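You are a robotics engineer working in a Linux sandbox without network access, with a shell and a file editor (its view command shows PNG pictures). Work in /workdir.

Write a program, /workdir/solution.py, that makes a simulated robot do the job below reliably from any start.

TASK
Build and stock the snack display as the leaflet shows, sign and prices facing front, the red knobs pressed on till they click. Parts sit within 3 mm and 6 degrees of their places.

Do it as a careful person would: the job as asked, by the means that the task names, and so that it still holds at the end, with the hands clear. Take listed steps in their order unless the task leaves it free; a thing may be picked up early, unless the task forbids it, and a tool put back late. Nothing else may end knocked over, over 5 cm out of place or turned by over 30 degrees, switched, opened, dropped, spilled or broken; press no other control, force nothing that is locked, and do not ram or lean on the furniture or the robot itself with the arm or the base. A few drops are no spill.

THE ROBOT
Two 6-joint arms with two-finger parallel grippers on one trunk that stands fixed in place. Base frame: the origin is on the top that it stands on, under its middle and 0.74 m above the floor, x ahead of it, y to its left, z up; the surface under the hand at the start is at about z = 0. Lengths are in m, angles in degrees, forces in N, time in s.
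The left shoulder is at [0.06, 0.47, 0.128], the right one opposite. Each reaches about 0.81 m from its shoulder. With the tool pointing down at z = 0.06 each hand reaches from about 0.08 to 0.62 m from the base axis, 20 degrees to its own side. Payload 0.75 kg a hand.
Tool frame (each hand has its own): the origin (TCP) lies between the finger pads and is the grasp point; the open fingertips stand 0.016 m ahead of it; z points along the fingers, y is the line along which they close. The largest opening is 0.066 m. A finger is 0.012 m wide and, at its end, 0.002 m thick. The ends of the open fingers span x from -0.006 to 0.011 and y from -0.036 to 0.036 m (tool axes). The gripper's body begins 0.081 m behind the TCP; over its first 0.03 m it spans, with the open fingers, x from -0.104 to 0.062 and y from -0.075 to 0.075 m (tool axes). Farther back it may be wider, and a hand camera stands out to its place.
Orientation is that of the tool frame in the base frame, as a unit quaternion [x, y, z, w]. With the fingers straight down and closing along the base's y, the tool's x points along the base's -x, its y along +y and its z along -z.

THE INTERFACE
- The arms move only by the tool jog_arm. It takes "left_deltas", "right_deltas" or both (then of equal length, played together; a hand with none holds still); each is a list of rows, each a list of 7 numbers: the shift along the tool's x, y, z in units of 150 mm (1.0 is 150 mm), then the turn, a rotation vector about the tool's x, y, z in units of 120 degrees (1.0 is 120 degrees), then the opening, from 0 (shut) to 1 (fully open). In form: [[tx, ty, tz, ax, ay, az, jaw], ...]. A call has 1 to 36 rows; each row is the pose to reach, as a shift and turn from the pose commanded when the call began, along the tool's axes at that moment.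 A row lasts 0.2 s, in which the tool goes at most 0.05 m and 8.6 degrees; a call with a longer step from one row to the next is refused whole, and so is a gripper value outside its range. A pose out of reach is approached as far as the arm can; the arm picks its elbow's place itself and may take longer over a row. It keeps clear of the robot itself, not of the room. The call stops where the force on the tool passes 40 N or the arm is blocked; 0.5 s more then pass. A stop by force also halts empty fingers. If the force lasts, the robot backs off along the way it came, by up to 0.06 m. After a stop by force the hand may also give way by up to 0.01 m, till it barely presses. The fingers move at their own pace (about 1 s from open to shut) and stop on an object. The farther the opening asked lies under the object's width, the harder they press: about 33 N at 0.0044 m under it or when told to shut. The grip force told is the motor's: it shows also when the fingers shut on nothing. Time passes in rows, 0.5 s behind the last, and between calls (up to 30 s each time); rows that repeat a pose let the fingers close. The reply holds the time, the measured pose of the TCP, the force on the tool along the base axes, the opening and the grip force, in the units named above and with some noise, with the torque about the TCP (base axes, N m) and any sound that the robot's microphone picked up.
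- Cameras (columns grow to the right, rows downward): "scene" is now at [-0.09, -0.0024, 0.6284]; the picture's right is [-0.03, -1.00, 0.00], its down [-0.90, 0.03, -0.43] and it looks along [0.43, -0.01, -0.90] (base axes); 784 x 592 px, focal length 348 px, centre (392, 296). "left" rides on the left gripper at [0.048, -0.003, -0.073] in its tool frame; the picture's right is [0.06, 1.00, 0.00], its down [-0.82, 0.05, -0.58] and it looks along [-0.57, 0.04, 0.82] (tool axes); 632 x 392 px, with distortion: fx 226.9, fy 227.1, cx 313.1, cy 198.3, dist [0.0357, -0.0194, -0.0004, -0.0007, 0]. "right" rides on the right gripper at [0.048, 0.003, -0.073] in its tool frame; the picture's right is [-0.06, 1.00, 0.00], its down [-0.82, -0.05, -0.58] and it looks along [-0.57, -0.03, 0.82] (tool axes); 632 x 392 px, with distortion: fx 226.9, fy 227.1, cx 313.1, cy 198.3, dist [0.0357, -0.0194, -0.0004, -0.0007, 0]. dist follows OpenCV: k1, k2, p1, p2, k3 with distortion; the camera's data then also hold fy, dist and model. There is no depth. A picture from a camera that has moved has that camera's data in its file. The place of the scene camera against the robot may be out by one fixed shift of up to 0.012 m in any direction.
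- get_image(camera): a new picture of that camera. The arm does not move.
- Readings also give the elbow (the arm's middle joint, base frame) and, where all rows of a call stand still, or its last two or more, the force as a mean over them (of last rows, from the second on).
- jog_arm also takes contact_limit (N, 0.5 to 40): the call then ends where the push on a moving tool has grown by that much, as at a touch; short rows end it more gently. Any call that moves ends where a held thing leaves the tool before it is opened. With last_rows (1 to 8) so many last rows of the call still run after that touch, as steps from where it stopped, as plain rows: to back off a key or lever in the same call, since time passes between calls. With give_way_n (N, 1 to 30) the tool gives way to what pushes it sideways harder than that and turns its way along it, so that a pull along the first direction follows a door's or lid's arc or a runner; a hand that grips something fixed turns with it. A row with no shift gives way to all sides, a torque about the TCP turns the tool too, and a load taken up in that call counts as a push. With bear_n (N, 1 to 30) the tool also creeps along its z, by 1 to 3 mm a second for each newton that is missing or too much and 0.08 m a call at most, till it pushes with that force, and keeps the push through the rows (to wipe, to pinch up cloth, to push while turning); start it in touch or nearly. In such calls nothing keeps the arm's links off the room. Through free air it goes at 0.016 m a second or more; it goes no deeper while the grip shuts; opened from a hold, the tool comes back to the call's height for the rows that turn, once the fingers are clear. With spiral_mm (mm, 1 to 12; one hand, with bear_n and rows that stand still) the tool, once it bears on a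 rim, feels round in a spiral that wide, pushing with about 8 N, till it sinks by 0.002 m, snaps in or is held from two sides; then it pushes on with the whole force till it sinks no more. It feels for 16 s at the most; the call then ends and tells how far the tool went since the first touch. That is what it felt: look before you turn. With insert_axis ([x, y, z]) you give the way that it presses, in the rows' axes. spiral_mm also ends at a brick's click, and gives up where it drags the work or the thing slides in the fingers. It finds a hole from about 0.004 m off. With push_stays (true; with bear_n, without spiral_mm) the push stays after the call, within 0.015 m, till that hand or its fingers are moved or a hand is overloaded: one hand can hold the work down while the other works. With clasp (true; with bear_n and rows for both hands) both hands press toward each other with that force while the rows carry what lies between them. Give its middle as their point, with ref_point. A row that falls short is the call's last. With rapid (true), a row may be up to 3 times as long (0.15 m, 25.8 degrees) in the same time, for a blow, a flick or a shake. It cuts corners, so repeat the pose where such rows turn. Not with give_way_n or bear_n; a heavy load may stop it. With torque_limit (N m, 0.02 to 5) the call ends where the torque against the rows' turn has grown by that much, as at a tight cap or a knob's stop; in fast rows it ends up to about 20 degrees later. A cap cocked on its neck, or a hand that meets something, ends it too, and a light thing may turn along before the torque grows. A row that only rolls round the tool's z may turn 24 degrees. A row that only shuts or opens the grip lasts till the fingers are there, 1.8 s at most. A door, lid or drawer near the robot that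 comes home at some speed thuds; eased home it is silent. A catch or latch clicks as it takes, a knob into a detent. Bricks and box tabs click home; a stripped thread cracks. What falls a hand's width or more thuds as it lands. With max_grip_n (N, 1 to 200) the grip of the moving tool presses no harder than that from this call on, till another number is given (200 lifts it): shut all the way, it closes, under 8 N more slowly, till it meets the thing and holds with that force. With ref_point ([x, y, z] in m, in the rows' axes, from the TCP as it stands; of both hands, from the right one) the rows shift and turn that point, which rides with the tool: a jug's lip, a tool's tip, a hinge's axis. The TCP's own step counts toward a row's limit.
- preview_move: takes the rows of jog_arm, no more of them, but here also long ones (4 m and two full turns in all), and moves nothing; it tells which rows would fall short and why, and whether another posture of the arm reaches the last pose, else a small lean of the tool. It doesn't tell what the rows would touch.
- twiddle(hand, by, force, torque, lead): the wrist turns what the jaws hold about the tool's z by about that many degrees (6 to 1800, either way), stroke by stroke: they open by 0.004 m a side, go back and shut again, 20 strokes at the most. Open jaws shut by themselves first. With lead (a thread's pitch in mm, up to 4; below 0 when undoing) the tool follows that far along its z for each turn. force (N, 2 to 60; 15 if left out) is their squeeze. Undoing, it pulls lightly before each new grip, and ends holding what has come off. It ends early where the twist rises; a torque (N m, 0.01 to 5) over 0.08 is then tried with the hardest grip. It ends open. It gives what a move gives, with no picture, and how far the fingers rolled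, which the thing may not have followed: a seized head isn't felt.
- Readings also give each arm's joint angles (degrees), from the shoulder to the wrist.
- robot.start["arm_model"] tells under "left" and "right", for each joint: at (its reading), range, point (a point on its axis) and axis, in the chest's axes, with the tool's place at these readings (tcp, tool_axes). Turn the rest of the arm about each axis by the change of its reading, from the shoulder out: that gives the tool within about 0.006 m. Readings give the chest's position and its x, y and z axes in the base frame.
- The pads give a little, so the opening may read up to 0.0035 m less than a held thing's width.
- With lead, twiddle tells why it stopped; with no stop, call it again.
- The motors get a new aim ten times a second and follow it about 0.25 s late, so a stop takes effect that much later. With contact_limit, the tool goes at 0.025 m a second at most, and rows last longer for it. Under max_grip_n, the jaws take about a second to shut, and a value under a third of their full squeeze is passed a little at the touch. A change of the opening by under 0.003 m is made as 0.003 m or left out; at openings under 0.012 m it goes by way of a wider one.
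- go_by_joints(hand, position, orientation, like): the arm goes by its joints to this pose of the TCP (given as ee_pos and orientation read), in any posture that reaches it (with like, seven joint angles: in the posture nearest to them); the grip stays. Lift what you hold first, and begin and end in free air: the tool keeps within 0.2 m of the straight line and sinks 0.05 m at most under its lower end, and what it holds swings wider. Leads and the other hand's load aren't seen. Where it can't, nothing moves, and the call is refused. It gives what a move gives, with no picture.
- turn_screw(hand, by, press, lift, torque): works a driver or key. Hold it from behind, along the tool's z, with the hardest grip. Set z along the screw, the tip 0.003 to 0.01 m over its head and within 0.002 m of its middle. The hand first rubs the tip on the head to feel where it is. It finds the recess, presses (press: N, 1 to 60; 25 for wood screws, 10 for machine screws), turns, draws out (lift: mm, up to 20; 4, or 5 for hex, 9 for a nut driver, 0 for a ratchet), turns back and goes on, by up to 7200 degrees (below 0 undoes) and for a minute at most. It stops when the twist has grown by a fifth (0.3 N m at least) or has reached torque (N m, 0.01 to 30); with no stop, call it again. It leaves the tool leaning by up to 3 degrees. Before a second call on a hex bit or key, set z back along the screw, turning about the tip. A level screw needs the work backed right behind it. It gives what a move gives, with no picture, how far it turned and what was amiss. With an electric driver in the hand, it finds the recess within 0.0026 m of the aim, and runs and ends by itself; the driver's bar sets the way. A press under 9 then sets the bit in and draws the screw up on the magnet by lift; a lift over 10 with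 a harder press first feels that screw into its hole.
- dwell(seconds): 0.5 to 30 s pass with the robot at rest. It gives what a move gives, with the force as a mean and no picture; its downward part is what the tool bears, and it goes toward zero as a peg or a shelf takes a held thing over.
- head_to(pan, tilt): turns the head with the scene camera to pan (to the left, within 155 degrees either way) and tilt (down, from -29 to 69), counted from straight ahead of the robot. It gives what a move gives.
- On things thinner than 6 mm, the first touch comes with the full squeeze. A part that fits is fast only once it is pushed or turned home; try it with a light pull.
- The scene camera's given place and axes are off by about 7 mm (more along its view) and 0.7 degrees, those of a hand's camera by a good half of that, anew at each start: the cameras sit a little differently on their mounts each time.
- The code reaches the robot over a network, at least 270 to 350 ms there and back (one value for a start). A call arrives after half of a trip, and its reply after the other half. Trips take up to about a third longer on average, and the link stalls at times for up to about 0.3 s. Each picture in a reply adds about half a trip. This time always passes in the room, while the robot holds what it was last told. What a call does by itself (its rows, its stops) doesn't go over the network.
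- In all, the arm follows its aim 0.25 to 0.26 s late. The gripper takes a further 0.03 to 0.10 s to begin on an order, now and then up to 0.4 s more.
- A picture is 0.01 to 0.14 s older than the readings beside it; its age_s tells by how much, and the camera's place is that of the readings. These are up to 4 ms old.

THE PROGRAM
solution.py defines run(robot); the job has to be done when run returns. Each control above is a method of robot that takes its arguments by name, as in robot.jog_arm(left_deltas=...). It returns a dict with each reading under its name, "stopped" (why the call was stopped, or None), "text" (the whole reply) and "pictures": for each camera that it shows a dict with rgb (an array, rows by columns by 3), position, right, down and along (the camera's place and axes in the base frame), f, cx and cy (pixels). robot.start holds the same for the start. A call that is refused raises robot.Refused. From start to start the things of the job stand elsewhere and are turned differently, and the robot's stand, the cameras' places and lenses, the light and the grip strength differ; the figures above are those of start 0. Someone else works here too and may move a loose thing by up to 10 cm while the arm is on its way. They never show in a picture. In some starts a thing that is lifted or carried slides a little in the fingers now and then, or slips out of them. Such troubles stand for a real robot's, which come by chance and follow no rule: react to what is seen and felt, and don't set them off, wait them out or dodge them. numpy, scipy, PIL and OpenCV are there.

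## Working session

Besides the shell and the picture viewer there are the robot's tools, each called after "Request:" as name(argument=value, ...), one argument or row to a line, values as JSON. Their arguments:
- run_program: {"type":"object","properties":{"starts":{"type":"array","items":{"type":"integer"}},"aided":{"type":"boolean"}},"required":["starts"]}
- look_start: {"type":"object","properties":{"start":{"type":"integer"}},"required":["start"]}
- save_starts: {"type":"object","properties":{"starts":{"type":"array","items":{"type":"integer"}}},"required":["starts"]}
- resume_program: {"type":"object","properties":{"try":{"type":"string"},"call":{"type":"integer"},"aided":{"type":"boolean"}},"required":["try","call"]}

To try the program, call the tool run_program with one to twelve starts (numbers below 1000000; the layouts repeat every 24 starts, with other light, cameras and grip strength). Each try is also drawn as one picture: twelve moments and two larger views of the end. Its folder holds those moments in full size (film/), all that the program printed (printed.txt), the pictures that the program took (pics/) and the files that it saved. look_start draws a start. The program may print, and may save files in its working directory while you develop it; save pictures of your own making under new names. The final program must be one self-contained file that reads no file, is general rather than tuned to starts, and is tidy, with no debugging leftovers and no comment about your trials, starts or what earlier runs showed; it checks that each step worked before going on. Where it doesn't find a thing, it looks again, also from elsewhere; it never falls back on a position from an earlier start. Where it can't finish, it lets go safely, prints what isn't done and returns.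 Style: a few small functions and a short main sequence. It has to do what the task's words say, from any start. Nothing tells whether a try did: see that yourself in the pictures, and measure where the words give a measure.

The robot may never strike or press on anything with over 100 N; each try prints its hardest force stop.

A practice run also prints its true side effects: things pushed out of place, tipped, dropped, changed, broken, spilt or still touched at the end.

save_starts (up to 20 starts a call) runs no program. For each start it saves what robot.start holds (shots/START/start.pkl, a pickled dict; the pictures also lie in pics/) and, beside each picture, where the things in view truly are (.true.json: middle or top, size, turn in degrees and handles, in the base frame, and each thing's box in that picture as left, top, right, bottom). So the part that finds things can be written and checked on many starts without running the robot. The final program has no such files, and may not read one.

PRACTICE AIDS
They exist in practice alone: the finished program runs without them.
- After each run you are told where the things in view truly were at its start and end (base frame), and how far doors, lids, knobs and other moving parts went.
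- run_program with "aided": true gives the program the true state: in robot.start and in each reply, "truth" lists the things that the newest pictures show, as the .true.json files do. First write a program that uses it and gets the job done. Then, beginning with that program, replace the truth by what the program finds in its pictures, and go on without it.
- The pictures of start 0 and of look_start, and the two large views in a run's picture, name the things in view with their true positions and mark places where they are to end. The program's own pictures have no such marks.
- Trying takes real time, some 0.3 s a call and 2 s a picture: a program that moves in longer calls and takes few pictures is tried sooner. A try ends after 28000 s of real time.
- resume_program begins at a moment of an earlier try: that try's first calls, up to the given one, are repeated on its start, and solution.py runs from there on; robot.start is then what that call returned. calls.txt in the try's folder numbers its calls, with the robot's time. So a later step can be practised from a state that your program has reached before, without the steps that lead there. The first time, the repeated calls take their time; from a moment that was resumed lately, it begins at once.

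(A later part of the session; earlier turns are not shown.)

```bash
cd /workdir; cat src/d_vision.py
```

```text
# ---------------------------------------------------------------- pictures, and the fit of an outline to them

TABLE_RGB, TABLE_HUE = np.array([178, 130, 85], np.float32), 51
# Each colour as ramps (rises from, to; falls from, to) over hue in degrees, chroma and log brightness.
ANY = (-1e4, -1e3, 1e3, 1e4)
TINTS = {
    'pink': ((-60, -45, -10, 0), (0.25, 0.5, 1.4, 1.7), ANY),
    'red': ((-12, -4, 18, 30), (0.65, 1.0, 8, 9), ANY),
    'yellow': ((60, 68, 92, 100), (0.6, 0.9, 8, 9), ANY),
    'green': ((100, 112, 155, 170), (0.25, 0.45, 8, 9), ANY),
    'blue': ((180, 195, 245, 260), (0.1, 0.3, 8, 9), ANY),
    'white': (ANY, (-2, -1, 0.16, 0.26), (4.65, 4.95, 8, 9)),
    'black': (ANY, (-2, -1, 0.16, 0.28), (0, 1, 4.8, 5.1)),
    'dark': (ANY, ANY, (0, 1, 4.3, 4.7)),
    'tan': ((54, 60, 78, 88), (0.18, 0.3, 0.75, 1.0), (4.0, 4.4, 8, 9)),
    'table': ((28, 38, 54, 59), (0.2, 0.3, 0.65, 0.8), (3.9, 4.3, 8, 9)),
}


def ramp(values, a, b, c, d):
    return np.clip(np.minimum((values - a) / (b - a), (d - values) / (d - c)), 0, 1)


def hue_chroma_light(rgb):
    log = np.log(rgb + 8)
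    a, b = log[..., 0] - log[..., 1] - 0.02, log[..., 1] - log[..., 2] - 0.05
    return (np.arctan2(b, a) / DEG + 90) % 360 - 90, np.hypot(a, b), log.max(-1)


def wooden(rgb, around, leeway):
    hue, chroma, light = hue_chroma_light(rgb)
    return (abs(hue - around) < leeway) & (abs(chroma - 0.46) < 0.22) & (light > 4.3)


def table_hue(rgb):
    """The hue of the table near each pixel, which drifts with the light."""
    hue, around = hue_chroma_light(rgb)[0], TABLE_HUE
    for leeway in (13, 8, 7):
        wood = wooden(rgb, around, leeway).astype(np.float32)
        around = (cv2.GaussianBlur(wood * hue, (0, 0), 8) + 0.02 * TABLE_HUE) / (cv2.GaussianBlur(wood, (0, 0), 8) + 0.02)
    return around


def lookup(image, pixels):
    """Interpolates an image at a table of pixels."""
    pixels = pixels.astype(np.float32)
    return cv2.remap(image, pixels[..., 0], pixels[..., 1], cv2.INTER_LINEAR, borderMode=cv2.BORDER_REPLICATE)


def pose_of_picture(data):
    return pose(Rotation.from_matrix(np.array([data['right'], data['down'], data['along']]).T), data['position'])


class View:
    """What a camera can show."""

    def __init__(self, data, camera):
        self.camera, self.focal, self.centre = camera, data['f'], np.array([data['cx'], data['cy']])
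        self.size, self.covered = np.array(data['rgb'].shape[1::-1]), np.zeros(data['rgb'].shape[:2], np.uint8)

    def project(self, points):
        return self.centre + self.focal * points[..., :2] / np.maximum(points[..., 2:], 0.01)

    def shows(self, pixels, border=5):
        inside = np.all((pixels > border) & (pixels < self.size - 1 - border), -1)
        column, row = np.moveaxis(np.where(inside[..., None], pixels, 0).round().astype(int), -1, 0)
        return inside & (self.covered[row, column] == 0)


class Picture(View):
    """An undistorted picture, balanced so that the table has its usual colour."""

    def __init__(self, data, camera):
        super().__init__(data, camera)
        rgb, self.cache = data['rgb'], {}
        if 'dist' in data:
            lens, plain = (np.array([[self.focal, 0, data['cx']], [0, fy, data['cy']], [0, 0, 1]]) for fy in (data['fy'], self.focal))
            maps = cv2.initUndistortRectifyMap(lens, np.array(data['dist']), None, plain, rgb.shape[1::-1], cv2.CV_32FC1)
            rgb = cv2.remap(rgb, *maps, cv2.INTER_CUBIC, borderMode=cv2.BORDER_REPLICATE)
        rgb = cv2.GaussianBlur(rgb.astype(np.float32), (0, 0), 0.7)
        small = cv2.resize(rgb, None, fx=0.25, fy=0.25, interpolation=cv2.INTER_AREA)
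        for leeway in (18, 9):
            wood = wooden(small * camera.gain, TABLE_HUE, leeway) & (small[..., 0] < 245)
            if wood.mean() > 0.12:
                camera.gain = TABLE_RGB / np.median(small[wood], 0)
        self.rgb = rgb * camera.gain
        hue, chroma, light = hue_chroma_light(cv2.GaussianBlur(self.rgb, (0, 0), 0.7))
        drift = cv2.resize(table_hue(small * camera.gain), tuple(self.size)) - TABLE_HUE
        self.colours = hue - drift * (abs(hue - 60) < 30), chroma, light
        ray = unit(TABLE_RGB)
        self.vivid = 2 * self.rgb - (self.rgb @ ray)[..., None] * ray

    def tint(self, colour):
        """How much each pixel looks like the colour."""
        if colour not in self.cache:
            self.cache[colour] = np.prod([ramp(v, *r) for v, r in zip(self.colours, TINTS[colour])], 0).astype(np.float32)
        return self.cache[colour]

    def softened(self, colour, scale):
        if (colour, scale) not in self.cache:
            self.cache[colour, scale] = cv2.GaussianBlur(np.dstack([self.vivid, self.tint(colour)]), (0, 0), 0.5 * scale)
        return self.cache[colour, scale]


def contrast(a, b):
    """Colour difference, as it would be in good light."""
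    return norm(a - b) * 200 / (70 + (a + b).sum(-1) / 6)


def behind(planes, eye, points, margin):
    """Which points a convex solid, grown by margin, hides from the eye."""
    slope = (points - eye) @ planes[:, :3].T + 1e-12
    share = (planes[:, 3] + margin - planes[:, :3] @ eye) / slope
    return np.where(slope < 0, share, 0).max(1).clip(0) < np.where(slope > 0, share, 1).min(1).clip(None, 1)


class Outline:
    """The points of a shape's edges that a picture can show, with their pixels and outward normals."""

    def __init__(self, picture, shape, M, screens=(), gap=3.0):
        eye = inv(M)[:3, 3]
        facing = (shape.normals * (eye - shape.points)[:, None]).sum(-1) > 0
        rim = facing[:, 0] != facing[:, 1]
        k = np.nonzero(rim | (facing.all(1) & shape.sharp))[0]
        seen = carry(M, shape.points[k])
        along = picture.project(seen + shape.steps[k] @ M[:3, :3].T) - picture.project(seen)
        walked = np.floor(np.cumsum(np.minimum(norm(along) / gap, 1)))
        keep = (np.diff(walked, prepend=0) > 0) & (seen[:, Z] > 0.02)
        k, seen, along = k[keep], seen[keep], along[keep]
        keep = np.ones(len(k), bool)
        for planes in shape.planes:
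            keep &= ~behind(planes, eye, shape.points[k], -0.2 * MM)
        self.whole = max(keep.sum(), 1)
        keep &= picture.shows(picture.project(seen))
        for planes, N, margin in screens:
            keep[keep] = ~behind(planes, N[:3, 3], carry(N, seen[keep]), margin)
        k, seen, along = k[keep], seen[keep], along[keep]
        self.points, self.pixels, self.outer = shape.points[k], picture.project(seen), rim[k] & shape.painted[k]
        across = unit(along)[:, ::-1] * [1, -1]
        outward = picture.project(seen + MM * shape.normals[k].sum(1) @ M[:3, :3].T) - self.pixels
        self.normals = across * np.where((across * outward).sum(1) < 0, -1, 1)[:, None]
        ray = np.c_[self.normals, -(self.normals * seen[:, :2]).sum(1) / seen[:, Z]] * picture.focal / seen[:, 2:] @ M[:3, :3]
        self.slopes = np.c_[ray, np.cross(self.points, ray)]
        if not shape.turns:
            self.slopes[:, 5] = 0

    def __len__(self):
        return len(self.points)


def agreement(picture, colour, outline, poses, scale):
    """For each pose, how well the outline lies on edges that have the part's colour inside."""
    pixels = picture.project(carry(poses, outline.points))
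    inner, outer = (lookup(picture.softened(colour, scale), pixels + s * (scale + 0.4) * outline.normals) for s in (-1, 1))
    edge = contrast(inner[..., :3], outer[..., :3])
    edge /= edge + 30
    marks = np.where(outline.outer, edge * (0.3 + 0.7 * inner[..., 3]) + 0.6 * (inner[..., 3] - outer[..., 3]), 0.8 * edge)
    return np.where(picture.shows(pixels, 2), marks, 0.25).mean(-1)


def search(picture, shape, colour, M, cov, screens, draws=500):
    """Narrows a cloud of poses, drawn from the doubt about M, down on the best agreement; returns the step from M."""
    values, vectors = np.linalg.eigh(cov)
    root = vectors * np.sqrt(values.clip(0))
    mean, spread = np.zeros(6), np.eye(6) * 2.0
    for _ in range(7):
        outline = Outline(picture, shape, M @ motion(root @ mean), screens, 4.0)
        if len(outline) < 8:
            break
        scatter = np.median(norm(outline.slopes @ root @ np.linalg.cholesky(spread)))
        if scatter < 0.6:
            break
        cloud = RANDOM.multivariate_normal(mean, spread, draws, method='cholesky')
        thickness = picture.focal * 2 * np.median(shape.blocks[:, 3:5].min(1)) / norm(carry(M, outline.points)).mean()
        scale = int(2 ** np.clip(np.round(np.log2(min(scatter / 2.5, thickness / 4))), 0, 3))
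        marks = agreement(picture, colour, outline, M @ motion(cloud @ root.T), scale) - 0.004 * (cloud ** 2).sum(1)
        best = cloud[np.argsort(-marks)[:draws // 25]]
        weights = np.linspace(1, 0.1, len(best)) ** 2
        mean = np.average(best, 0, weights)
        spread = 1.3 * np.cov(best.T, aweights=weights) + 0.06 * spread
    return root @ mean


def nearest_edges(picture, outline, reach):
    """How far along its normal each outline point finds an edge, and how clear that is."""
    offsets = np.arange(-reach - 1.5, reach + 1.6, 0.5)
    lines = outline.pixels[:, None] + offsets[:, None] * outline.normals[:, None]
    beside = (outline.normals[:, ::-1] * [1, -1])[:, None]
    profile = sum(lookup(picture.vivid, lines + k * beside) for k in (-1, 0, 1)) / 3
    rise = norm(profile[:, 4:] - profile[:, :-4])
    before, here, after = rise[:, :-2], rise[:, 1:-1], rise[:, 2:]
    strength = contrast(profile[:, 5:-1], profile[:, 1:-5]) * (here >= before) * (here > after)
    at = np.arange(len(outline)), (strength / (strength + 25) * np.exp(-0.5 * (offsets[3:-3] / (0.6 * reach)) ** 2)).argmax(1)
    between = (before[at] - after[at]) / (before[at] - 2 * here[at] + after[at] - 1e-6)
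    return offsets[3:-3][at[1]] + 0.25 * between.clip(-1, 1), ((strength[at] - 5) / 15).clip(0, 1)


class Fit:
    """The pose near M in which a shape's outline matches a picture, and what that tells beyond the prior."""

    NOISE, SWELL, FLOOR = 0.7, 0.3, doubt(0.12, 0.12, 0.08, 0.08)

    def __init__(self, picture, shape, colour, M, cov, screens=(), draws=500):
        self.step = search(picture, shape, colour, M, cov, screens, draws) if draws else np.zeros(6)
        self.edges = self.shown = self.count = 0
        for reach in (4, 3, 2, 2):
            self.outline = outline = Outline(picture, shape, M @ motion(self.step), screens)
            if len(outline) < 8:
                return
            weights = self.settle(outline, *nearest_edges(picture, outline, reach), reach, cov)
        self.pose = M @ motion(self.step)
        self.count, self.shown, self.edges = len(outline), len(outline) / outline.whole, weights.mean()
        inside = lookup(picture.tint(colour), (outline.pixels - 2 * outline.normals)[None])[0]
        self.paint = inside[outline.outer].mean() if outline.outer.any() else 0.5
        self.surprise = self.step @ np.linalg.solve(cov + np.linalg.inv(self.information + 1e-3 * np.eye(6)), self.step)

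    def settle(self, outline, distances, clarity, reach, cov):
        """Robust least squares on the edges; all outer edges may swell together, as blur and glare make them."""
        slopes = np.c_[outline.slopes, outline.outer]
        aims = distances + outline.slopes @ self.step
        swell = 0.0
        for _ in range(5):
            weights = clarity / (1 + ((aims - slopes @ np.r_[self.step, swell]) / (0.45 * reach)) ** 2) ** 2
            H, b = (slopes.T * weights) @ slopes / self.NOISE ** 2, (slopes.T * weights) @ aims / self.NOISE ** 2
            H[6, 6] += self.SWELL ** -2
            information, pull = H[:6, :6] - np.outer(H[6, :6], H[6, :6]) / H[6, 6], b[:6] - H[6, :6] * b[6] / H[6, 6]
            self.step = cov @ np.linalg.solve(np.eye(6) + information @ cov, pull)
            swell = (b[6] - H[6, :6] @ self.step) / H[6, 6]
        damping = np.linalg.inv(np.eye(6) + information @ self.FLOOR)
        self.information, self.pull = damping @ information, damping @ pull
        return weights
```

```bash
cd /workdir; cat src/e_world.py
```

```text
# ---------------------------------------------------------------- the things in the room, and the survey that finds them

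def balls(rows):
    return np.array(rows, float) * MM


PALM_BALLS = balls([(-2, y, -92, 21) for y in (-60, -36, -12, 12, 36, 60)] + [
    (-14, 0, -113, 31), (20, 0, -97, 12), (34, 0, -85, 9), (52, 0, -82, 13), (-74, 0, -112, 29), (-98, 0, -112, 28),
    (-50, 0, -122, 22), (-5, 0, -155, 40), (0, 0, -200, 42)])
FINGER_BALLS = balls([(x, 1, 15, 1) for x in (1, 5, 9.5)] + [(x, 2.9, 8, 2.3) for x in (-1, 4.5, 10)]
                     + [(x, 5, 0, 3.5) for x in (-2.5, 4, 10.5)] + [(x, 7.5, -10, 5) for x in (-5, 3, 11)]
                     + [(x, 10.8, -22, 7) for x in (-7.5, 2, 11.5)] + [(x, 14, -35, 9.5) for x in (-11, 1, 12)]
                     + [(x, 18, z, 13) for x in (-16, 0, 15) for z in (-52, -68)])
BODY_BLOCKS = np.array([post(45, 0, 30), post(38, 0, 700)]
                       + [b for s in (-1, 1) for b in (post(105, 0, 25, 60, s * 470), post(70, 0, 165, 60, s * 470), block(160, 110, 0, 60, -70, s * 470))])
RESTING = {kind: [np.eye(4)] + [spin(axis, angle * DEG) for axis, angle in others] for kind, others in {
    'plinth': (), 'mast': [(X, 91)], 'header': [(X, 90)], 'knob': [(X, 105)], 'riser': [(X, 90)],
    'shelf': [(X, 90)], 'bag': [(X, 90), (Y, 90)], 'tag': [(X, 90), (Y, 90)]}.items()}


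# Half the thickness, a printed and a bare patch (x and z, mm) of the front, and the mix of colours that the ink raises.
PRINTS = {'tag': (7, (np.r_[-11:12:2], (18, 20, 22, 24)), (np.r_[-11:12:2], (7, 9, 11))),
          'header': (3, (np.r_[-44:45:4], (37, 40, 43, 46)), (np.r_[-80:-61:3, 62:81:3], (41, 44, 47)))}
INKS = {'yellow': (1, -1, 0), 'pink': (-1, 1, 0), 'green': (0, -1, 1), 'blue': (1, 0, -1)}
PALM = slice(len(PALM_BALLS))
FINGERS, LINKS = slice(PALM.stop, PALM.stop + 2 * len(FINGER_BALLS)), slice(-11, -2)
COARSE = [0, 5, 9, 11, 13, 14, -6, -8, -10]


def finger_frames(width):
    return [shift(y=width / 2), np.diag([1.0, -1, 1, 1]) @ shift(y=width / 2)]


def arm_balls(side, q, width):
    """Middles and radii of balls that hold an arm; the palm's come first, then the fingers', then the links'."""
    frames = links(side, q)
    hand = np.vstack([PALM_BALLS[:, :3]] + [carry(T, FINGER_BALLS[:, :3]) for T in finger_frames(width)])
    forearm, upper = np.outer(np.linspace(0, 0.26, 7), [0, 0, 1]), np.outer([0.29, 0.22, 0.15, 0.08], [0, 0, 1])
    return (np.concatenate([carry(frames[-1], hand), carry(frames[2], forearm), carry(frames[1], upper)], -2),
            np.r_[PALM_BALLS[:, 3], FINGER_BALLS[:, 3], FINGER_BALLS[:, 3], np.full(11, 0.04)])


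def lay(shape, T):
    """Shifts a turned shape so that it rests on the table, its middle over the origin."""
    middle = carry(T, shape.middle[None])[0]
    return shift(-middle[X], -middle[Y], -carry(T, shape.corners)[:, Z].min()) @ T


class Camera(Frame):
    def __init__(self, belief, parent, data, cov):
        self.nominal = (inv(parent.pose()) if parent else np.eye(4)) @ pose_of_picture(data)
        super().__init__(belief, parent, self.nominal, cov)
        self.view, self.gain = View(data, self), np.ones(3, np.float32)


class World:
    def __init__(self, joints, pictures):
        self.belief = belief = Filter()
        self.tools = {side: Tool(belief, side, joints[side]) for side in SIDES}
        self.widths = dict.fromkeys(SIDES, OPENING)
        self.cameras = {side: Camera(belief, tool, pictures[side], doubt(3, 4, 0.4, 0.4)) for side, tool in self.tools.items()}
        self.cameras['scene'] = Camera(belief, None, pictures['scene'], doubt(8, 10, 0.7, 0.7))
        self.parts = [Part(belief, *entry) for entry in KIT]
        self.plinth, self.leaflet = self.parts[0], None

    def known(self, but=()):
        return [part for part in self.parts if part.known and part not in but]

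    def loose(self):
        return [part for part in self.known() if not part.parent]

    def picture(self, name, data):
        camera = self.cameras[name]
        picture = Picture(data, camera)
        if camera.parent:
            camera.parent.move_to(inverse(name, pose_of_picture(data) @ inv(camera.nominal)))
        else:
            camera.local, camera.nominal = pose_of_picture(data) @ inv(camera.nominal) @ camera.local, pose_of_picture(data)
            self.cover_robot(picture)
        return picture

    def align_camera(self, picture):
        """Finds how a hand's camera sits on its mount, from the outline of the fingers."""
        tool = picture.camera.parent
        M, rows, cov = self.belief.relation(tool, picture.camera)
        fit = Fit(picture, fingers(self.widths[tool.side]), 'dark', M, cov + doubt(1.5, 1.5, 0.2, 0.2))
        if fit.count and fit.edges > 0.7:
            damping = np.linalg.inv(np.eye(6) + fit.information @ doubt(0.5, 0.5, 0.5, 0.5))
            self.belief.update(rows, damping @ fit.information, damping @ fit.pull)

    def cover_robot(self, picture):
        """Marks the pixels of the scene picture that the robot may fill."""
        M = inv(picture.camera.pose())
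        for side, tool in self.tools.items():
            middles, radii = arm_balls(side, tool.q, self.widths[side])
            for seen, radius in zip(carry(M, middles), radii):
                if seen[Z] > 0.1:
                    cv2.circle(picture.covered, picture.project(seen).astype(int), int(picture.focal * (radius + 0.012) / seen[Z]), 1, -1)
        for x, y, z, dx, dy, dz, radius in np.delete(BODY_BLOCKS, 1, 0):
            corners = faces_of(prism(rect(2 * dx, 2 * dy, x, y, radius) / MM, 0, 2 * dz / MM))[0].reshape(-1, 3)
            cv2.fillConvexPoly(picture.covered, cv2.convexHull(picture.project(carry(M, corners)).astype(np.int32)), 1)

    def screens(self, picture, part, reach=0.4):
        """The convex solids that may stand between the camera and a part."""
        C, found = picture.camera.pose(), []
        for other in self.known([part]):
            N = inv(other.pose()) @ C
            if norm(other.middle() - part.middle()) < reach:
                axes = np.vstack([np.eye(3), -np.eye(3)])
                found += [(np.c_[axes, axes @ b[:3] + np.tile(b[3:6], 2)], N, -0.4 * MM) for b in other.shape.blocks]
        tool = picture.camera.parent
        if tool:
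            found += [(planes, picture.camera.local, 0.7 * MM) for planes in fingers(self.widths[tool.side], True).planes]
        return found

    def outline(self, view, part):
        return Outline(view, part.shape, inv(view.camera.pose()) @ part.pose(), self.screens(view, part))

    def sight(self, side, T, parts, points):
        """How much of the parts a hand's camera would see around each of the points, with the hand at T."""
        tool = self.tools[side]
        here, tool.q = tool.q, tool.reading_for(T)
        seen = np.vstack([carry(part.pose(), self.outline(self.cameras[side].view, part).points) for part in parts])
        tool.q = here
        return np.exp(-norm(seen - points[:, None]) / (35 * MM)).sum(1)

    def fit(self, picture, part, leeway=0):
        M, _, cov = self.belief.relation(part, picture.camera)
        A = adjoint(inv(M))
        return Fit(picture, part.shape, part.colour, M, cov + leeway * A @ doubt(2, 2, 0.5, 0.5) @ A.T, self.screens(picture, part))

    def accept(self, picture, part, fit):
        self.belief.update(self.belief.relation(part, picture.camera)[1], fit.information, fit.pull)
        if part.kind in PRINTS and not part.parent and picture.camera.parent:
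            part.print_votes += self.print_vote(picture, part)
            if part.print_votes < 0:
                part.print_votes *= -1
                part.turn(spin(Z, np.pi))

    def print_vote(self, picture, part):
        """Above 0 where the face in view, printed or bare, agrees with the believed front."""
        M, (y, *patches) = inv(picture.camera.pose()) @ part.pose(), PRINTS[part.kind]
        eye = inv(M)[:3, 3]
        front, squareness, inks = -np.sign(eye[Y]), abs(unit(eye - part.shape.middle)[Y]), []
        for xs, zs in patches:
            seen = carry(M, np.stack(np.meshgrid(xs, -front * y, zs), -1).reshape(-1, 3) * MM)
            shown = picture.shows(picture.project(seen))
            for planes, N, margin in self.screens(picture, part):
                shown &= ~behind(planes, N[:3, 3], carry(N, seen), margin + 2 * MM)
            if shown.mean() < 0.6 or squareness < 0.25:
                return 0.0
            inks.append(np.log(lookup(picture.rgb, picture.project(seen[shown])[None])[0].mean(0) + 8) @ INKS[part.colour])
        return front * np.clip((inks[0] - inks[1] - 0.09) / 0.09, -1, 1) * min(0.16 * squareness / (eye @ eye), 1.5)

    def track(self, picture, subjects=()):
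        """Fits the known parts in view; tells for each whether it is there, or leaves it out where the picture cannot tell."""
        views, verdicts = [], {}
        for part in self.known():
            outline = self.outline(picture, part)
            if len(outline) > 15 and (part in subjects or len(outline) > min(0.3 * outline.whole, 80)):
                views.append((len(outline) * (2 if part in subjects else 1), part))
        parts = [part for _, part in sorted(views, key=lambda view: -view[0])]
        parts = [part for k, part in enumerate(parts) if k < 8 or part in subjects or not picture.camera.parent]
        for part in parts + [part for part in parts if part in subjects]:
            if not verdicts.get(part) and (verdict := self.confirm(picture, part, part in subjects and picture.camera.parent)) is not None:
                verdicts[part] = verdict
        return verdicts

    def confirm(self, picture, part, thorough=False):
        """Takes in the fit of a part if it is there; None where the picture cannot tell."""
        fit = self.fit(picture, part)
        if thorough and fit.edges < 0.68 and (wider := self.fit(picture, part, 1)).edges > fit.edges + 0.1:
            fit = wider
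        if fit.count and fit.edges > (0.42 if fit.paint > 0.25 or part.kind == 'plinth' else 0.58) and fit.surprise < 40:
            self.accept(picture, part, fit)
            return True
        return False if fit.count > 25 and fit.shown > 0.2 else None


def on_table(picture, pixels):
    C = picture.camera.pose()
    rays = np.c_[(pixels - picture.centre) / picture.focal, np.ones(len(pixels))] @ C[:3, :3].T
    return C[:3, 3] - rays * C[Z, 3] / rays[:, 2:]


def find_leaflet(world, picture):
    """Fits a white sheet that leans back on its long edge, and returns the pixels of the ends of that edge with the lean."""
    def pixels(sheets, points):
        x, y, turn, lean, width = sheets.T
        T = inv(picture.camera.pose()) @ shift(x, y) @ spin(Z, turn - 90 * DEG) @ spin(X, -lean)
        return picture.project(carry(T, width[:, None, None] * np.c_[points[:, 0], 0 * points[:, 0], points[:, 1] + 0.355]))

    def whiteness(sheets, *rings):
        at = pixels(sheets, np.vstack(rings))
        return np.where(picture.shows(at), lookup(white, at), 0.4).mean(1)

    def ring(grown):
        corners = rect(1 + 2 * grown, 0.71 + 2 * grown)
        return np.linspace(corners, np.roll(corners, 1, 0), 14).reshape(-1, 2)

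    white = picture.tint('white').copy()
    for part in world.known():
        erase(white, picture, part, 0.4 * (part is not world.plinth))
    usual, leeway = np.array([0.5, 0, 0, 30 * DEG, 0.41]), np.array([0.08, 0.3, 5 * DEG, 4 * DEG, 0.015])
    mean, spread = np.zeros(5), np.eye(5)
    for band in np.geomspace(0.12, 0.012, 10):
        cloud = RANDOM.multivariate_normal(mean, spread, 1500, method='cholesky')
        sheets = usual + cloud * leeway
        marks = whiteness(sheets, ring(-band), ring(-band / 2), ring(-0.15)) - whiteness(sheets, ring(band / 2), ring(band))
        best = cloud[np.argsort(0.004 * (cloud ** 2).sum(1) - marks)[:50]]
        mean, spread = best.mean(0), 1.5 * np.cov(best.T) + 0.1 * spread
    if marks.max() < 0.25:
        return None
    sheet = usual + mean * leeway
    return pixels(sheet[None], np.array([[-0.5, -0.355], [0.5, -0.355]]))[0], sheet[3]


def leaflet_block(world):
    """The pose and block that hold the leaning leaflet."""
    foot, lean = world.leaflet
    left, right = on_table(world.cameras['scene'].view, foot)
    T = shift(*(left + right) / 2) @ spin(Z, np.arctan2(*(right - left)[1::-1])) @ spin(X, 3 * DEG - lean)
    return T, block(norm(right - left) / MM + 16, 150, -5, 320, y=72)


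def free_table(world, step):
    """A grid over the table top."""
    grid = np.stack(np.meshgrid(np.arange(-0.08, 0.72, step), np.arange(-0.62, 0.62, step), [0]), -1).reshape(-1, 3)
    if world.leaflet:
        T, b = leaflet_block(world)
        local = carry(inv(T), grid)
        grid = grid[(abs(local[:, X]) > b[3] + 0.2 * local[:, Y]) | (local[:, Y] < -0.012)]
    return grid


def likely_poses(picture, evidence, shape, resting, grid, count):
    """The places and turns on the table in which the shape covers the most evidence."""
    M = inv(picture.camera.pose())
    samples = shape.points[RANDOM.choice(len(shape.points), 60)] * 0.85 + shape.middle * 0.15
    evidence = evidence - 0.8 * cv2.blur(evidence.clip(0), (int(1500 * np.ptp(shape.corners, axis=0)[Y]) + 15,) * 2)
    found = []
    for k, rest in enumerate(resting):
        rest = lay(shape, rest)
        middles = picture.project(carry(M, grid + carry(rest, shape.middle[None])))
        near = lookup(cv2.dilate(cv2.blur(evidence, (3, 3)), np.ones((9, 9))), middles[:len(middles) // 2 * 2].reshape(2, -1, 2)).ravel() > 0.2
        places = grid[:len(near)][near & picture.shows(middles[:len(near)])]
        places = places[RANDOM.permutation(len(places))[:2500]]
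        turns = [0] if not shape.turns and not k else np.arange(0, 360 if k or shape.turns == 1 else 180, 10) * DEG
        for T in spin(Z, turns) @ rest if len(places) else ():
            pixels = picture.project(carry(M, places[:, None] + carry(T, samples)))
            marks = (lookup(evidence, pixels) * picture.shows(pixels)).mean(1)
            found += [(marks[i], shift(*places[i]) @ T) for i in np.argsort(-marks)[:60]]
    chosen = []
    for mark, T in sorted(found, key=lambda entry: -entry[0]):
        if mark < 0.02 or len(chosen) == count:
            break
        if all(norm(carry(T, shape.middle[None]) - carry(U, shape.middle[None])) > 0.018 or norm(step_of(inv(U) @ T)[3:]) > 25 * DEG for U in chosen):
            chosen.append(T)
    return chosen


def erase(image, picture, part, value=0):
    for hull in part.shape.hulls:
        ring = cv2.convexHull(picture.project(carry(inv(picture.camera.pose()) @ part.pose(), hull)).round().astype(np.int32))
        cv2.fillConvexPoly(image, ring, value)
        cv2.polylines(image, [ring], True, value, 3)


def ground(world, points):
    """The height of the table or of the plinth under points."""
    over = abs(carry(inv(world.plinth.pose()), points)[:, :2]) < world.plinth.shape.blocks[0, 3:5]
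    return over.all(1) * world.plinth.known * PLATE * MM


def detect(world, picture, part, least=0.45):
    """Looks for a part anywhere on the table, among the pixels that no known part explains; a doubted one may have tipped over."""
    evidence = picture.tint(part.colour) - picture.tint('table')
    positive = evidence.clip(0)
    for other in world.known([part, world.plinth] if part.doubted else [part]):
        erase(positive, picture, other)
    evidence = positive + evidence.clip(None, 0)
    screens, C, fits = world.screens(picture, part, np.inf), picture.camera.pose(), []
    grid = free_table(world, 0.008 if part is world.plinth else 0.004)
    if part.known and not (part.doubted and picture.camera.parent):
        grid = grid[norm(grid - part.middle() * [1, 1, 0]) < 0.14]
    if part is not world.plinth:
        grid[:, Z] = ground(world, grid)
    for T in likely_poses(picture, evidence, part.shape, RESTING[part.kind][:None if part.doubted else 1], grid, 10 if part.doubted else 6):
        if part is world.plinth and part.known and T[:3, X] @ part.pose()[:3, X] < 0:
            T = T @ spin(Z, np.pi)
        A = adjoint(inv(T) @ shift(*carry(T, part.shape.middle[None])[0]))
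        fit = Fit(picture, part.shape, part.colour, inv(C) @ T, A @ doubt(4, 1.5, 0.4, 7) @ A.T, screens, 150)
        if fit.count and fit.outline.outer.any():
            fresh = lookup(positive, (fit.outline.pixels - 2 * fit.outline.normals)[None])[0][fit.outline.outer].mean()
            fits.append((fit.edges * min(1, 1.5 * fresh) * min(1, 0.4 + fit.shown), fit))
    mark, fit = max(fits, key=lambda entry: entry[0], default=(0, None))
    if mark < least:
        return False
    T = C @ fit.pose
    rest = min((lay(part.shape, R) for R in RESTING[part.kind]), key=lambda R: norm(R[Z, :3] - T[Z, :3]))
    turn, middle = T[:3, :3] @ rest[:3, :3].T, carry(T, part.shape.middle[None])
    height = 0 if part is world.plinth else ground(world, middle)[0]
    part.stand(shift(*middle[0, :2], height) @ spin(Z, np.arctan2(turn[Y, X], turn[X, X])) @ rest, 30, 20)
    world.accept(picture, part, retarget(fit, inv(C) @ part.pose()))
    return True


def retarget(fit, M):
    """States a fit's finding relative to another prior pose."""
    fit.pull = fit.pull - fit.information @ (fit.step - step_of(inv(M) @ fit.pose))
    return fit
```

```bash
cd /workdir; cat src/f_plan.py
```

```text
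# ---------------------------------------------------------------- planning: grips, places to regrip, and ways between them

LIFT, PICK_PLAY, PUT_PLAY, REGRIP = 35 * MM, 7 * MM, 2.5 * MM, 2.5
ALIKE = {kind: spin(Z, np.arange(0, 360, 360 if kind in PRINTS else 180 if shape.turns else 15) * DEG) for kind, shape in SHAPES.items()}


class Grip:
    """A pose of the tool on a part, with the fingers' opening there, and how far back they are clear of the part."""

    def __init__(self, kind, pose, width, cost):
        self.pose, self.width, self.cost = pose, width, cost
        points = carry(inv(pose), SHAPES[kind].points)
        between = abs(points[:, X] - 2 * MM) < 10 * MM - 0.3 * points[:, Z].clip(-0.06, 0)
        self.back = np.clip(26 * MM - points[between, Z].min(), 25 * MM, 60 * MM)
        self.sound = np.all(Room([(inv(pose), b) for b in SHAPES[kind].blocks]).gaps(PALM_BALLS[:, :3]) > PALM_BALLS[:, 3] + 4 * MM)


def hold(width, spots, ahead, headings, leans, cost=0.0, best=0):
    """Grips that pinch the spots (x, z) with the fingers' point ahead of the TCP; with a lean above 0 the camera is on top."""
    return [(shift(x * MM, 0, z * MM) @ spin(Z, heading * DEG) @ spin(Y, np.pi + lean * DEG) @ shift(-2 * MM, 0, -ahead * MM),
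             width * MM, cost + ((lean - best) / 50) ** 2) for x, z in spots for heading in headings for lean in leans]


def both(x, z):
    return [(-x, z), (x, z)]


LEANS, SLIGHT = range(-60, 61, 10), range(-30, 31, 10)
HOLDS = {
    'mast': hold(18, [(0, 75), (0, 100), (0, 130)], 0, [0], range(40, 91, 10), best=60)
            + hold(18, [(0, 130)], 0, [0], range(-70, -39, 10), 2, best=-50) + hold(12, [(0, 195)], 0, [0], LEANS, 8),
    'header': hold(6, [(0, 40)], 0, [0, 180], LEANS) + hold(6, both(35, 40), 0, [0, 180], LEANS, 0.3) + hold(6, both(65, 40), 0, [0, 180], LEANS, 1),
    'knob': hold(27, [(0, 18.5)], 3, [0], range(-60, 1, 10), best=-15) + hold(27, [(0, 18.5)], 3, [0], range(10, 61, 10), 1.5),
    'riser': hold(28, [(0, 30)], 3, [0], LEANS),
    'shelf': hold(40, [(0, 16)], 5, [0], LEANS) + hold(40, both(33, 16), 5, [0], LEANS, 0.3) + hold(40, both(66, 16), 5, [0], LEANS, 3)
             + hold(13, both(33, 20), 8, [90], SLIGHT, 1) + hold(27.5, both(106.25, 20), 8, [90], SLIGHT, 4),
    'bag': hold(52, [(0, 45)], 5, [90], LEANS) + hold(52, [(0, 68)], 8, [90], LEANS, 0.3) + hold(26, [(0, 33)], 5, [0], LEANS, 0.5)
           + hold(3.3, [(0, 76.5)], 11, [0], range(-50, 51, 10), 2),
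    'tag': hold(36, [(0, 25)], 8, [90, 270], LEANS) + hold(36, [(0, 27)], 11, [90, 270], range(-15, 16, 5), 1) + hold(14, [(0, 25)], 8, [0, 180], LEANS, 0.3),
}


def opening_for(width, play):
    return min(width + 2 * play, OPENING)


class Room:
    """The blocks that a moving arm has to keep clear of."""

    def __init__(self, placed):
        blocks = np.array([b for _, b in placed])
        self.frames = inv(np.array([T for T, _ in placed]) @ shift(*blocks[:, :3].T)).astype(np.float32)
        self.halves, self.radii = blocks[:, None, 3:6].astype(np.float32), blocks[:, 6:].astype(np.float32)

    @classmethod
    def of(cls, world, but=()):
        placed = [(np.eye(4), b) for b in BODY_BLOCKS] + [(part.pose(), b) for part in world.known(but) for b in part.shape.blocks]
        return cls(placed + [leaflet_block(world)] if world.leaflet else placed)

    def distances(self, points, chosen):
        beyond = abs(carry(self.frames[chosen], points.astype(np.float32))) - self.halves[chosen]
        x, y, z = beyond[..., X] + self.radii[chosen], beyond[..., Y] + self.radii[chosen], beyond[..., Z]
        flat = np.hypot(x.clip(0), y.clip(0)) + np.minimum(np.maximum(x, y), 0) - self.radii[chosen]
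        return np.hypot(flat.clip(0), z.clip(0)) + np.minimum(np.maximum(flat, z), 0)

    def gaps(self, points):
        """How far each point is from the nearest block, as long as that is under 0.08 m."""
        flat = points.reshape(-1, 3)
        middle = flat.mean(0)
        near = self.distances(middle[None], slice(None))[:, 0] < norm(flat - middle).max() + 0.08
        return self.distances(flat, near).min(0, initial=1).reshape(points.shape[:-1])


def arm_gaps(room, side, q, width, floor=0.0):
    """The least gap of the palm and links, and that of the fingers."""
    middles, radii = arm_balls(side, q, width)
    gaps = [np.minimum(room.gaps(middles[..., k, :]), middles[..., k, Z] - floor) - radii[k] for k in (PALM, FINGERS, LINKS)]
    return np.minimum(gaps[0].min(-1), gaps[2].min(-1)), gaps[1].min(-1)


def widest_play(world, side, part, grip):
    """How far the fingers can open where they stand, and still back out freely."""
    room, q = Room.of(world, [part]), inverse(side, world.tools[side].pose() @ shift(z=-np.linspace(0, grip.back, 4)))
    plays = [play for play in np.arange(3, 9) * MM if arm_gaps(room, side, q, opening_for(grip.width, play))[1].min() > 1.5 * MM]
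    return max(plays, default=PUT_PLAY)


def strain(q):
    """Grows towards the ends of the joints' ranges, and has no end beyond them."""
    near = np.exp(-np.minimum(q - JOINT_LOW, JOINT_HIGH - q).clip(-AT_A_PINCH) / (np.array([3, 5, 10, 10, 8, 10]) * DEG)).sum(-1)
    return np.where(within_limits(q), near, np.inf)


GRIPS = {kind: [grip for grip in (Grip(kind, *entry) for entry in entries) if grip.sound] for kind, entries in HOLDS.items()}


class Use:
    """How a hand takes or leaves a part at a place: with which grip, from which side of the part, and at what cost."""

    def __init__(self, side, grip, turn=None, cost=np.inf):
        self.side, self.grip, self.turn, self.cost = side, grip, turn, cost


def readings(world, side, T):
    tool = world.tools[side]
    return inverse(side, T) - tool.offsets(tool.q)


def rate(world, room, part, place, side, grip, rise=LIFT, play=PICK_PLAY):
    """The best way to use a grip at a place: free and easy on the joints, also on the ways back and up."""
    T = place @ ALIKE[part.kind] @ grip.pose
    stations = np.stack([T, T @ shift(z=-grip.back / 2), T @ shift(z=-grip.back), shift(z=rise / 2) @ T, shift(z=rise) @ T], 1)
    q = readings(world, side, stations)
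    costs = strain(q).max(1) + np.where(np.ptp(q, axis=1).max(1) < 60 * DEG, 0, np.inf)
    chosen = np.argsort(costs)[:np.isfinite(costs).sum()][:12]
    if not len(chosen):
        return Use(side, grip)
    palm, tips = (gaps.min(1) for gaps in arm_gaps(room, side, inverse(side, stations[chosen]), opening_for(grip.width, play)))
    costs = np.where((palm > 3 * MM) & (tips > 0), costs[chosen] + 3 * np.exp(-abs(palm) / (10 * MM)) + 3 * np.exp(-abs(tips) / (2 * MM)), np.inf)
    return Use(side, grip, ALIKE[part.kind][chosen[costs.argmin()]], costs.min())


def guess(world, room, part, places, side, grip):
    """Roughly what rate would find at each of many places; a few balls stand for the arm."""
    q = readings(world, side, places[:, None] @ ALIKE[part.kind][::1 + len(ALIKE[part.kind]) // 8] @ grip.pose)
    costs = strain(q) + 0.3 * RANDOM.random(q.shape[:-1])
    q, costs = q[np.arange(len(q)), costs.argmin(1)], costs.min(1)
    if (reached := np.isfinite(costs)).any():
        middles, radii = arm_balls(side, q[reached], grip.width)
        gaps = np.minimum(room.gaps(middles[:, COARSE]), middles[:, COARSE, Z]) - radii[COARSE]
        costs[reached] += 3 * np.exp(-gaps.min(1).clip(-25 * MM) / (10 * MM))
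    return costs


# The half sizes of what enters (mm), how far the part is tipped about y and x as it does, and how far it keeps off the wall (mm; below 0 over a pin).
ROUND = [(1, 0), (0.7, 0.7), (0, 1)]
TIPS = {'mast': (12, 12, 12 * np.array(ROUND), 1.5), 'header': (6, 6, [(0, 17)], -1.4), 'knob': (6, 6, 16 * np.array(ROUND), -1.5),
        'riser': (3, 3, 10 * np.array(ROUND), -0.5), 'shelf': (3, 3, [(0, 9)], -0.5), 'bag': (26, 13, [(5, 11)], 1.8), 'tag': (18, 7, [(7, 15)], 1.5)}
HEIGHTS = np.array([9, 4.5, 2, -1, -3.5, -6, -9])


def entry(kind, x, y):
    """A way into a seat, as poses over its mouth: the lowest point dips in beside the wall, leans on it, and the part rights itself."""
    half_x, half_y, _, margin = TIPS[kind]
    boxy = kind in ('bag', 'tag')
    tip = np.interp(HEIGHTS, [-9, 4.5, 9], [0, 1.5, 1.7]) * DEG
    aside = margin * np.interp(HEIGHTS, [-9, -4, 0, 4.5, 9], [0, 0.8, -1, -2.5, -2.5])[:, None] * (np.sign if boxy else unit)(np.array([x, y]))
    drop = tip * norm(np.array([half_x * x, half_y * y])) * (1.4 if boxy else 1)
    return shift(*aside.T * MM, (HEIGHTS + drop + (kind == 'knob') * (HEIGHTS > -5) * 2) * MM) @ motion(np.outer(tip, [0, 0, 0, -y, x, 0]))


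def best_entries(world, side, part, width, place):
    """Entries that are easy on the joints, turn none of them back, and keep clear; place gives the hand's poses for them."""
    room, rated = Room.of(world, [part]), []
    top = part.shape.outline[part.shape.outline[:, Z] > 20 * MM]
    tips = sorted({(s * x, t * y) for x, y in TIPS[part.kind][2] for s in (-1, 1) for t in (-1, 1)})
    for (x, y), scale in itertools.product(tips, (1, 0.6, 0.2)):
        way = entry(part.kind, x * scale, y * scale)
        poses = place(way)
        q = readings(world, side, poses)
        if within_limits(q).all():
            palm, pads = arm_gaps(room, side, inverse(side, poses), width)
            near = min(pads.min(), room.gaps(carry(poses[:3] @ part.local, top)).min() if part.kind != 'header' else 1)
            steps = np.diff(q[:5], axis=0)
            wavering = Arm.SLACK / DEG @ np.exp(-(steps * np.sign(steps.sum(0))).min(0).clip(0) / (0.2 * DEG))
            rated.append((strain(q).max() + 3 * np.exp(-palm.min() / (10 * MM)) + 3 * np.exp(-near / (2 * MM)) + wavering - 3 * scale, way))
    if not rated:
        raise Trouble(f'the {side} arm cannot tip the {part} into its place')
    rated.sort(key=lambda option: option[0])
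    return [way for cost, way in rated[:4] if cost < rated[0][0] + 1.5]


class Move:
    """One hand takes the part, and leaves it at its seat or at a spot on the table."""

    def __init__(self, cost, take, leave, spot=None):
        self.cost, self.side, self.grip, self.pick_turn, self.put_turn, self.spot = cost, take.side, take.grip, take.turn, leave.turn, spot


def cheapest(options):
    return min(options, key=lambda option: option.cost)


def plan_move(world, part, goal, rise, later=None):
    """The next move that gets a part to its goal, by way of a free spot on the table if no one grip suits both ends.

    With later, the room as it will be at the part's turn, the move ends at a spot where the part can wait for that.
    """
    room, choices = Room.of(world, [part]), list(itertools.product(SIDES, GRIPS[part.kind]))
    takes = [rate(world, room, part, part.pose(), *choice) for choice in choices]
    leaves = [rate(world, later or room, part, goal, *choice, rise, PUT_PLAY) for choice in choices]
    for take, leave in zip(takes, leaves):
        worn = sum(count * np.exp(-norm(step_of(inv(grip.pose) @ take.grip.pose)) / 0.3) for (side, grip), count in part.tried.items() if side == take.side)
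        take.cost, leave.cost = take.cost + 0.3 * take.grip.cost + worn, 2 * leave.cost + 0.7 * leave.grip.cost + worn
    if np.isinf(cheapest(leaves).cost):
        raise Trouble(f'no hand can bring the {part} to its place')
    if np.isinf(cheapest(takes).cost):
        raise Trouble(f'no hand can take the {part}')
    best = cheapest(Move(np.inf if later else take.cost + leave.cost, take, leave) for take, leave in zip(takes, leaves))
    for _ in range(4):
        if best.cost > cheapest(takes).cost + cheapest(leaves).cost + REGRIP + 1.5:
            best = cheapest([best] + regrips(world, (room, later or room), part, takes, leaves))
        if best.cost < FAR_FETCHED:
            break
    if np.isinf(best.cost):
        raise Trouble(f'there is no room to grip the {part} anew')
    return best


FAR_FETCHED = 50


def regrips(world, rooms, part, takes, leaves):
    """Moves to free spots, each with the cost of going on from there; a spot that leads no further is a last resort."""
    spots, ends = free_spots(world, rooms, part), []
    for room, uses in zip(rooms, (takes, leaves)):
        uses = sorted((use for use in uses if np.isfinite(use.cost)), key=lambda use: use.cost)[:60]
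        ends.append((uses, np.array([use.cost + guess(world, room, part, spots, use.side, use.grip) for use in uses])))
    detour = FAR_FETCHED + 20 * norm(spots[:, :3, 3] - world.plinth.middle())
    hopes = ends[0][1].min(0) + np.minimum(ends[1][1].min(0), detour) + RANDOM.exponential(0.5, len(spots))
    moves = []
    for k in np.argsort(hopes)[:min(14, np.isfinite(hopes).sum())]:
        best = []
        for room, (uses, costs) in zip(rooms, ends):
            rated = [(uses[i], rate(world, room, part, spots[k], uses[i].side, uses[i].grip)) for i in np.argsort(costs[:, k] + RANDOM.random(len(uses)))[:7]]
            best.append(min(((far.cost + here.cost, far, here) for far, here in rated), key=lambda entry: entry[0]))
        moves.append(Move(best[0][0] + REGRIP + min(best[1][0], detour[k]), *best[0][1:], spots[k]))
    return moves


def plan_rest(world, part, side, grip):
    """A move that leaves a held part upright on the table."""
    room = Room.of(world, [part])
    spots = free_spots(world, [room], part)
    costs = guess(world, room, part, spots, side, grip) + RANDOM.random(len(spots))
    uses = [(rate(world, room, part, spots[k], side, grip), spots[k]) for k in np.argsort(costs)[:25]]
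    move = cheapest(Move(use.cost, use, use, spot) for use, spot in uses)
    if np.isinf(move.cost):
        raise Trouble(f'there is no room to put the {part} down')
    return move


def free_spots(world, rooms, part, count=400):
    """Upright poses of the part on the table with free room around it, drawn mostly from where both arms reach."""
    grid = free_table(world, 0.01)
    grid = grid[(grid[:, X] > 0.05) & (grid[:, X] < 0.6) & (abs(grid[:, Y]) < 0.44)]
    grid = grid[np.argsort(abs(grid[:, Y]) - RANDOM.gumbel(0, 0.1, len(grid)))[:4 * count]]
    spots = shift(*grid.T) @ spin(Z, RANDOM.uniform(0, 2 * np.pi, len(grid)))
    foot = part.shape.outline[part.shape.outline[:, Z] < 8 * MM][::2]
    return spots[np.min([room.gaps(carry(spots, foot)) for room in rooms], (0, 2)) > 15 * MM][:count]


def viewpoints(world, side, target, count, toward=None):
    """Easy, free poses of the hand, well apart, from which its camera sees a point ahead of the fingers."""
    turns = spin(Z, RANDOM.uniform(0, 2 * np.pi, 600)) @ spin(Y, np.pi + RANDOM.uniform(-50, 40, 600) * DEG)
    T = shift(*target) @ turns @ shift(x=-0.005, z=-RANDOM.uniform(0.12, 0.25, 600))
    q = inverse(side, T)
    T, q = T[strain(q) < 0.7], q[strain(q) < 0.7]
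    clear = np.minimum(*arm_gaps(Room.of(world), side, q, OPENING, 0.075)) > 45 * MM if len(q) else []
    T, q, chosen = T[clear], q[clear], []
    costs = strain(q) + 0.2 * norm(q - world.tools[side].q) + 3 * norm(T[:, :3, 3] - target) + 2 * (1 + T[:, Z, Z])
    if toward is not None:
        costs += 4 * np.maximum(0, 0.65 - abs(unit((T @ world.cameras[side].local)[:, :3, 3] - target) @ toward))
    for _ in range(min(count, len(q))):
        chosen.append(costs.argmin())
        costs = costs + 3 * np.exp(-norm(q - q[chosen[-1]]) / (45 * DEG))
    return T[chosen]


class Route:
    """Finds a way through the joints' space that keeps the arm and its load clear of everything."""

    MARGIN = 25 * MM

    def __init__(self, world, side, width, load=None, floor=0.075):
        self.side, self.width, self.floor, self.room = side, width, floor, Room.of(world, [load])
        self.cargo = carry(load.local, load.shape.outline) if load else None

    def gaps(self, q):
        gaps = np.minimum(*arm_gaps(self.room, self.side, q, self.width, self.floor))
        if self.cargo is not None:
            points = carry(forward(self.side, q), self.cargo)
            gaps = np.minimum(gaps, np.minimum(self.room.gaps(points), points[..., Z] - self.floor + 0.03).min(-1))
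        return gaps

    def free(self, a, b):
        q = np.linspace(a, b, 2 + int(abs((b - a) * [1, 1, 0.9, 0.5, 0.5, 0.3]).sum() / (2.2 * DEG)))
        for some in (q[len(q) // 2:][:1], *np.array_split(q, 1 + len(q) // 12)):
            tips = forward(self.side, some)[:, :3, 3]
            needed = np.min([gap + 0.25 * norm(tips - end) - 0.002 for end, gap in self.ends], 0).clip(None, self.MARGIN)
            if np.any(self.gaps(some) < needed):
                return False
        return True

    def way_out(self, q, direction):
        """The straight way from a posture, along a direction, till the hand is well clear."""
        path = inverse(self.side, shift(*np.outer(np.arange(0, 0.14, 0.01), direction).T) @ forward(self.side, q))
        path = path[:np.argmin(np.r_[True, within_limits(path[1:]) & (abs(np.diff(path, axis=0)).max(1) < 12 * DEG), False])]
        gaps = self.gaps(path).clip(None, 0.8 * self.MARGIN)
        gaps = gaps[:np.argmax(np.r_[gaps < min(gaps[0], 4 * MM) - 2 * MM, True])]
        return list(path[:1 + np.argmax(gaps > gaps.max() - 2 * MM)])

    def detour(self, start, goal):
        """A random posture near the way from start to goal, mostly higher and drawn in."""
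        while True:
            share = RANDOM.choice([0, 1, RANDOM.random()])
            q = start + share * (goal - start)
            if RANDOM.random() < 0.5:
                q = inverse(self.side, shift(*RANDOM.normal([0, 0.02 * SIDES[self.side], 0.07], 0.05)) @ forward(self.side, q))
            else:
                q = q + RANDOM.normal([0, -14, 0, 0, 0, 0], [10, 12, 15, 15, 15, 15]) * DEG
            if within_limits(q) and np.all(q < JOINT_HIGH):
                return q

    def between(self, start, goal):
        """Grows a tree from each end till they meet, and returns the waypoints after start."""
        self.ends = [(forward(self.side, q)[:3, 3], self.gaps(q[None])[0]) for q in (start, goal)]
        if self.free(start, goal):
            return [goal]
        trees, found = ([[start]], [[goal]]), []
        for attempt in range(400):
            q = self.detour(start, goal)
            joined = []
            for tree in trees:
                nearest = sorted(tree, key=lambda branch: length(branch + [q]) + norm(branch[-1] - q))[:3]
                joined.append(next((branch for branch in nearest if self.free(branch[-1], q)), None))
                tree += [joined[-1] + [q]] if joined[-1] else []
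            if all(joined):
                found.append(joined[0] + [q] + joined[1][::-1])
            if len(found) > 2 or (found and attempt > 40):
                return min(found, key=length)[1:]
        raise Trouble(f'the {self.side} arm finds no free way')


def length(path):
    return norm(np.diff(path, axis=0)).sum()
```

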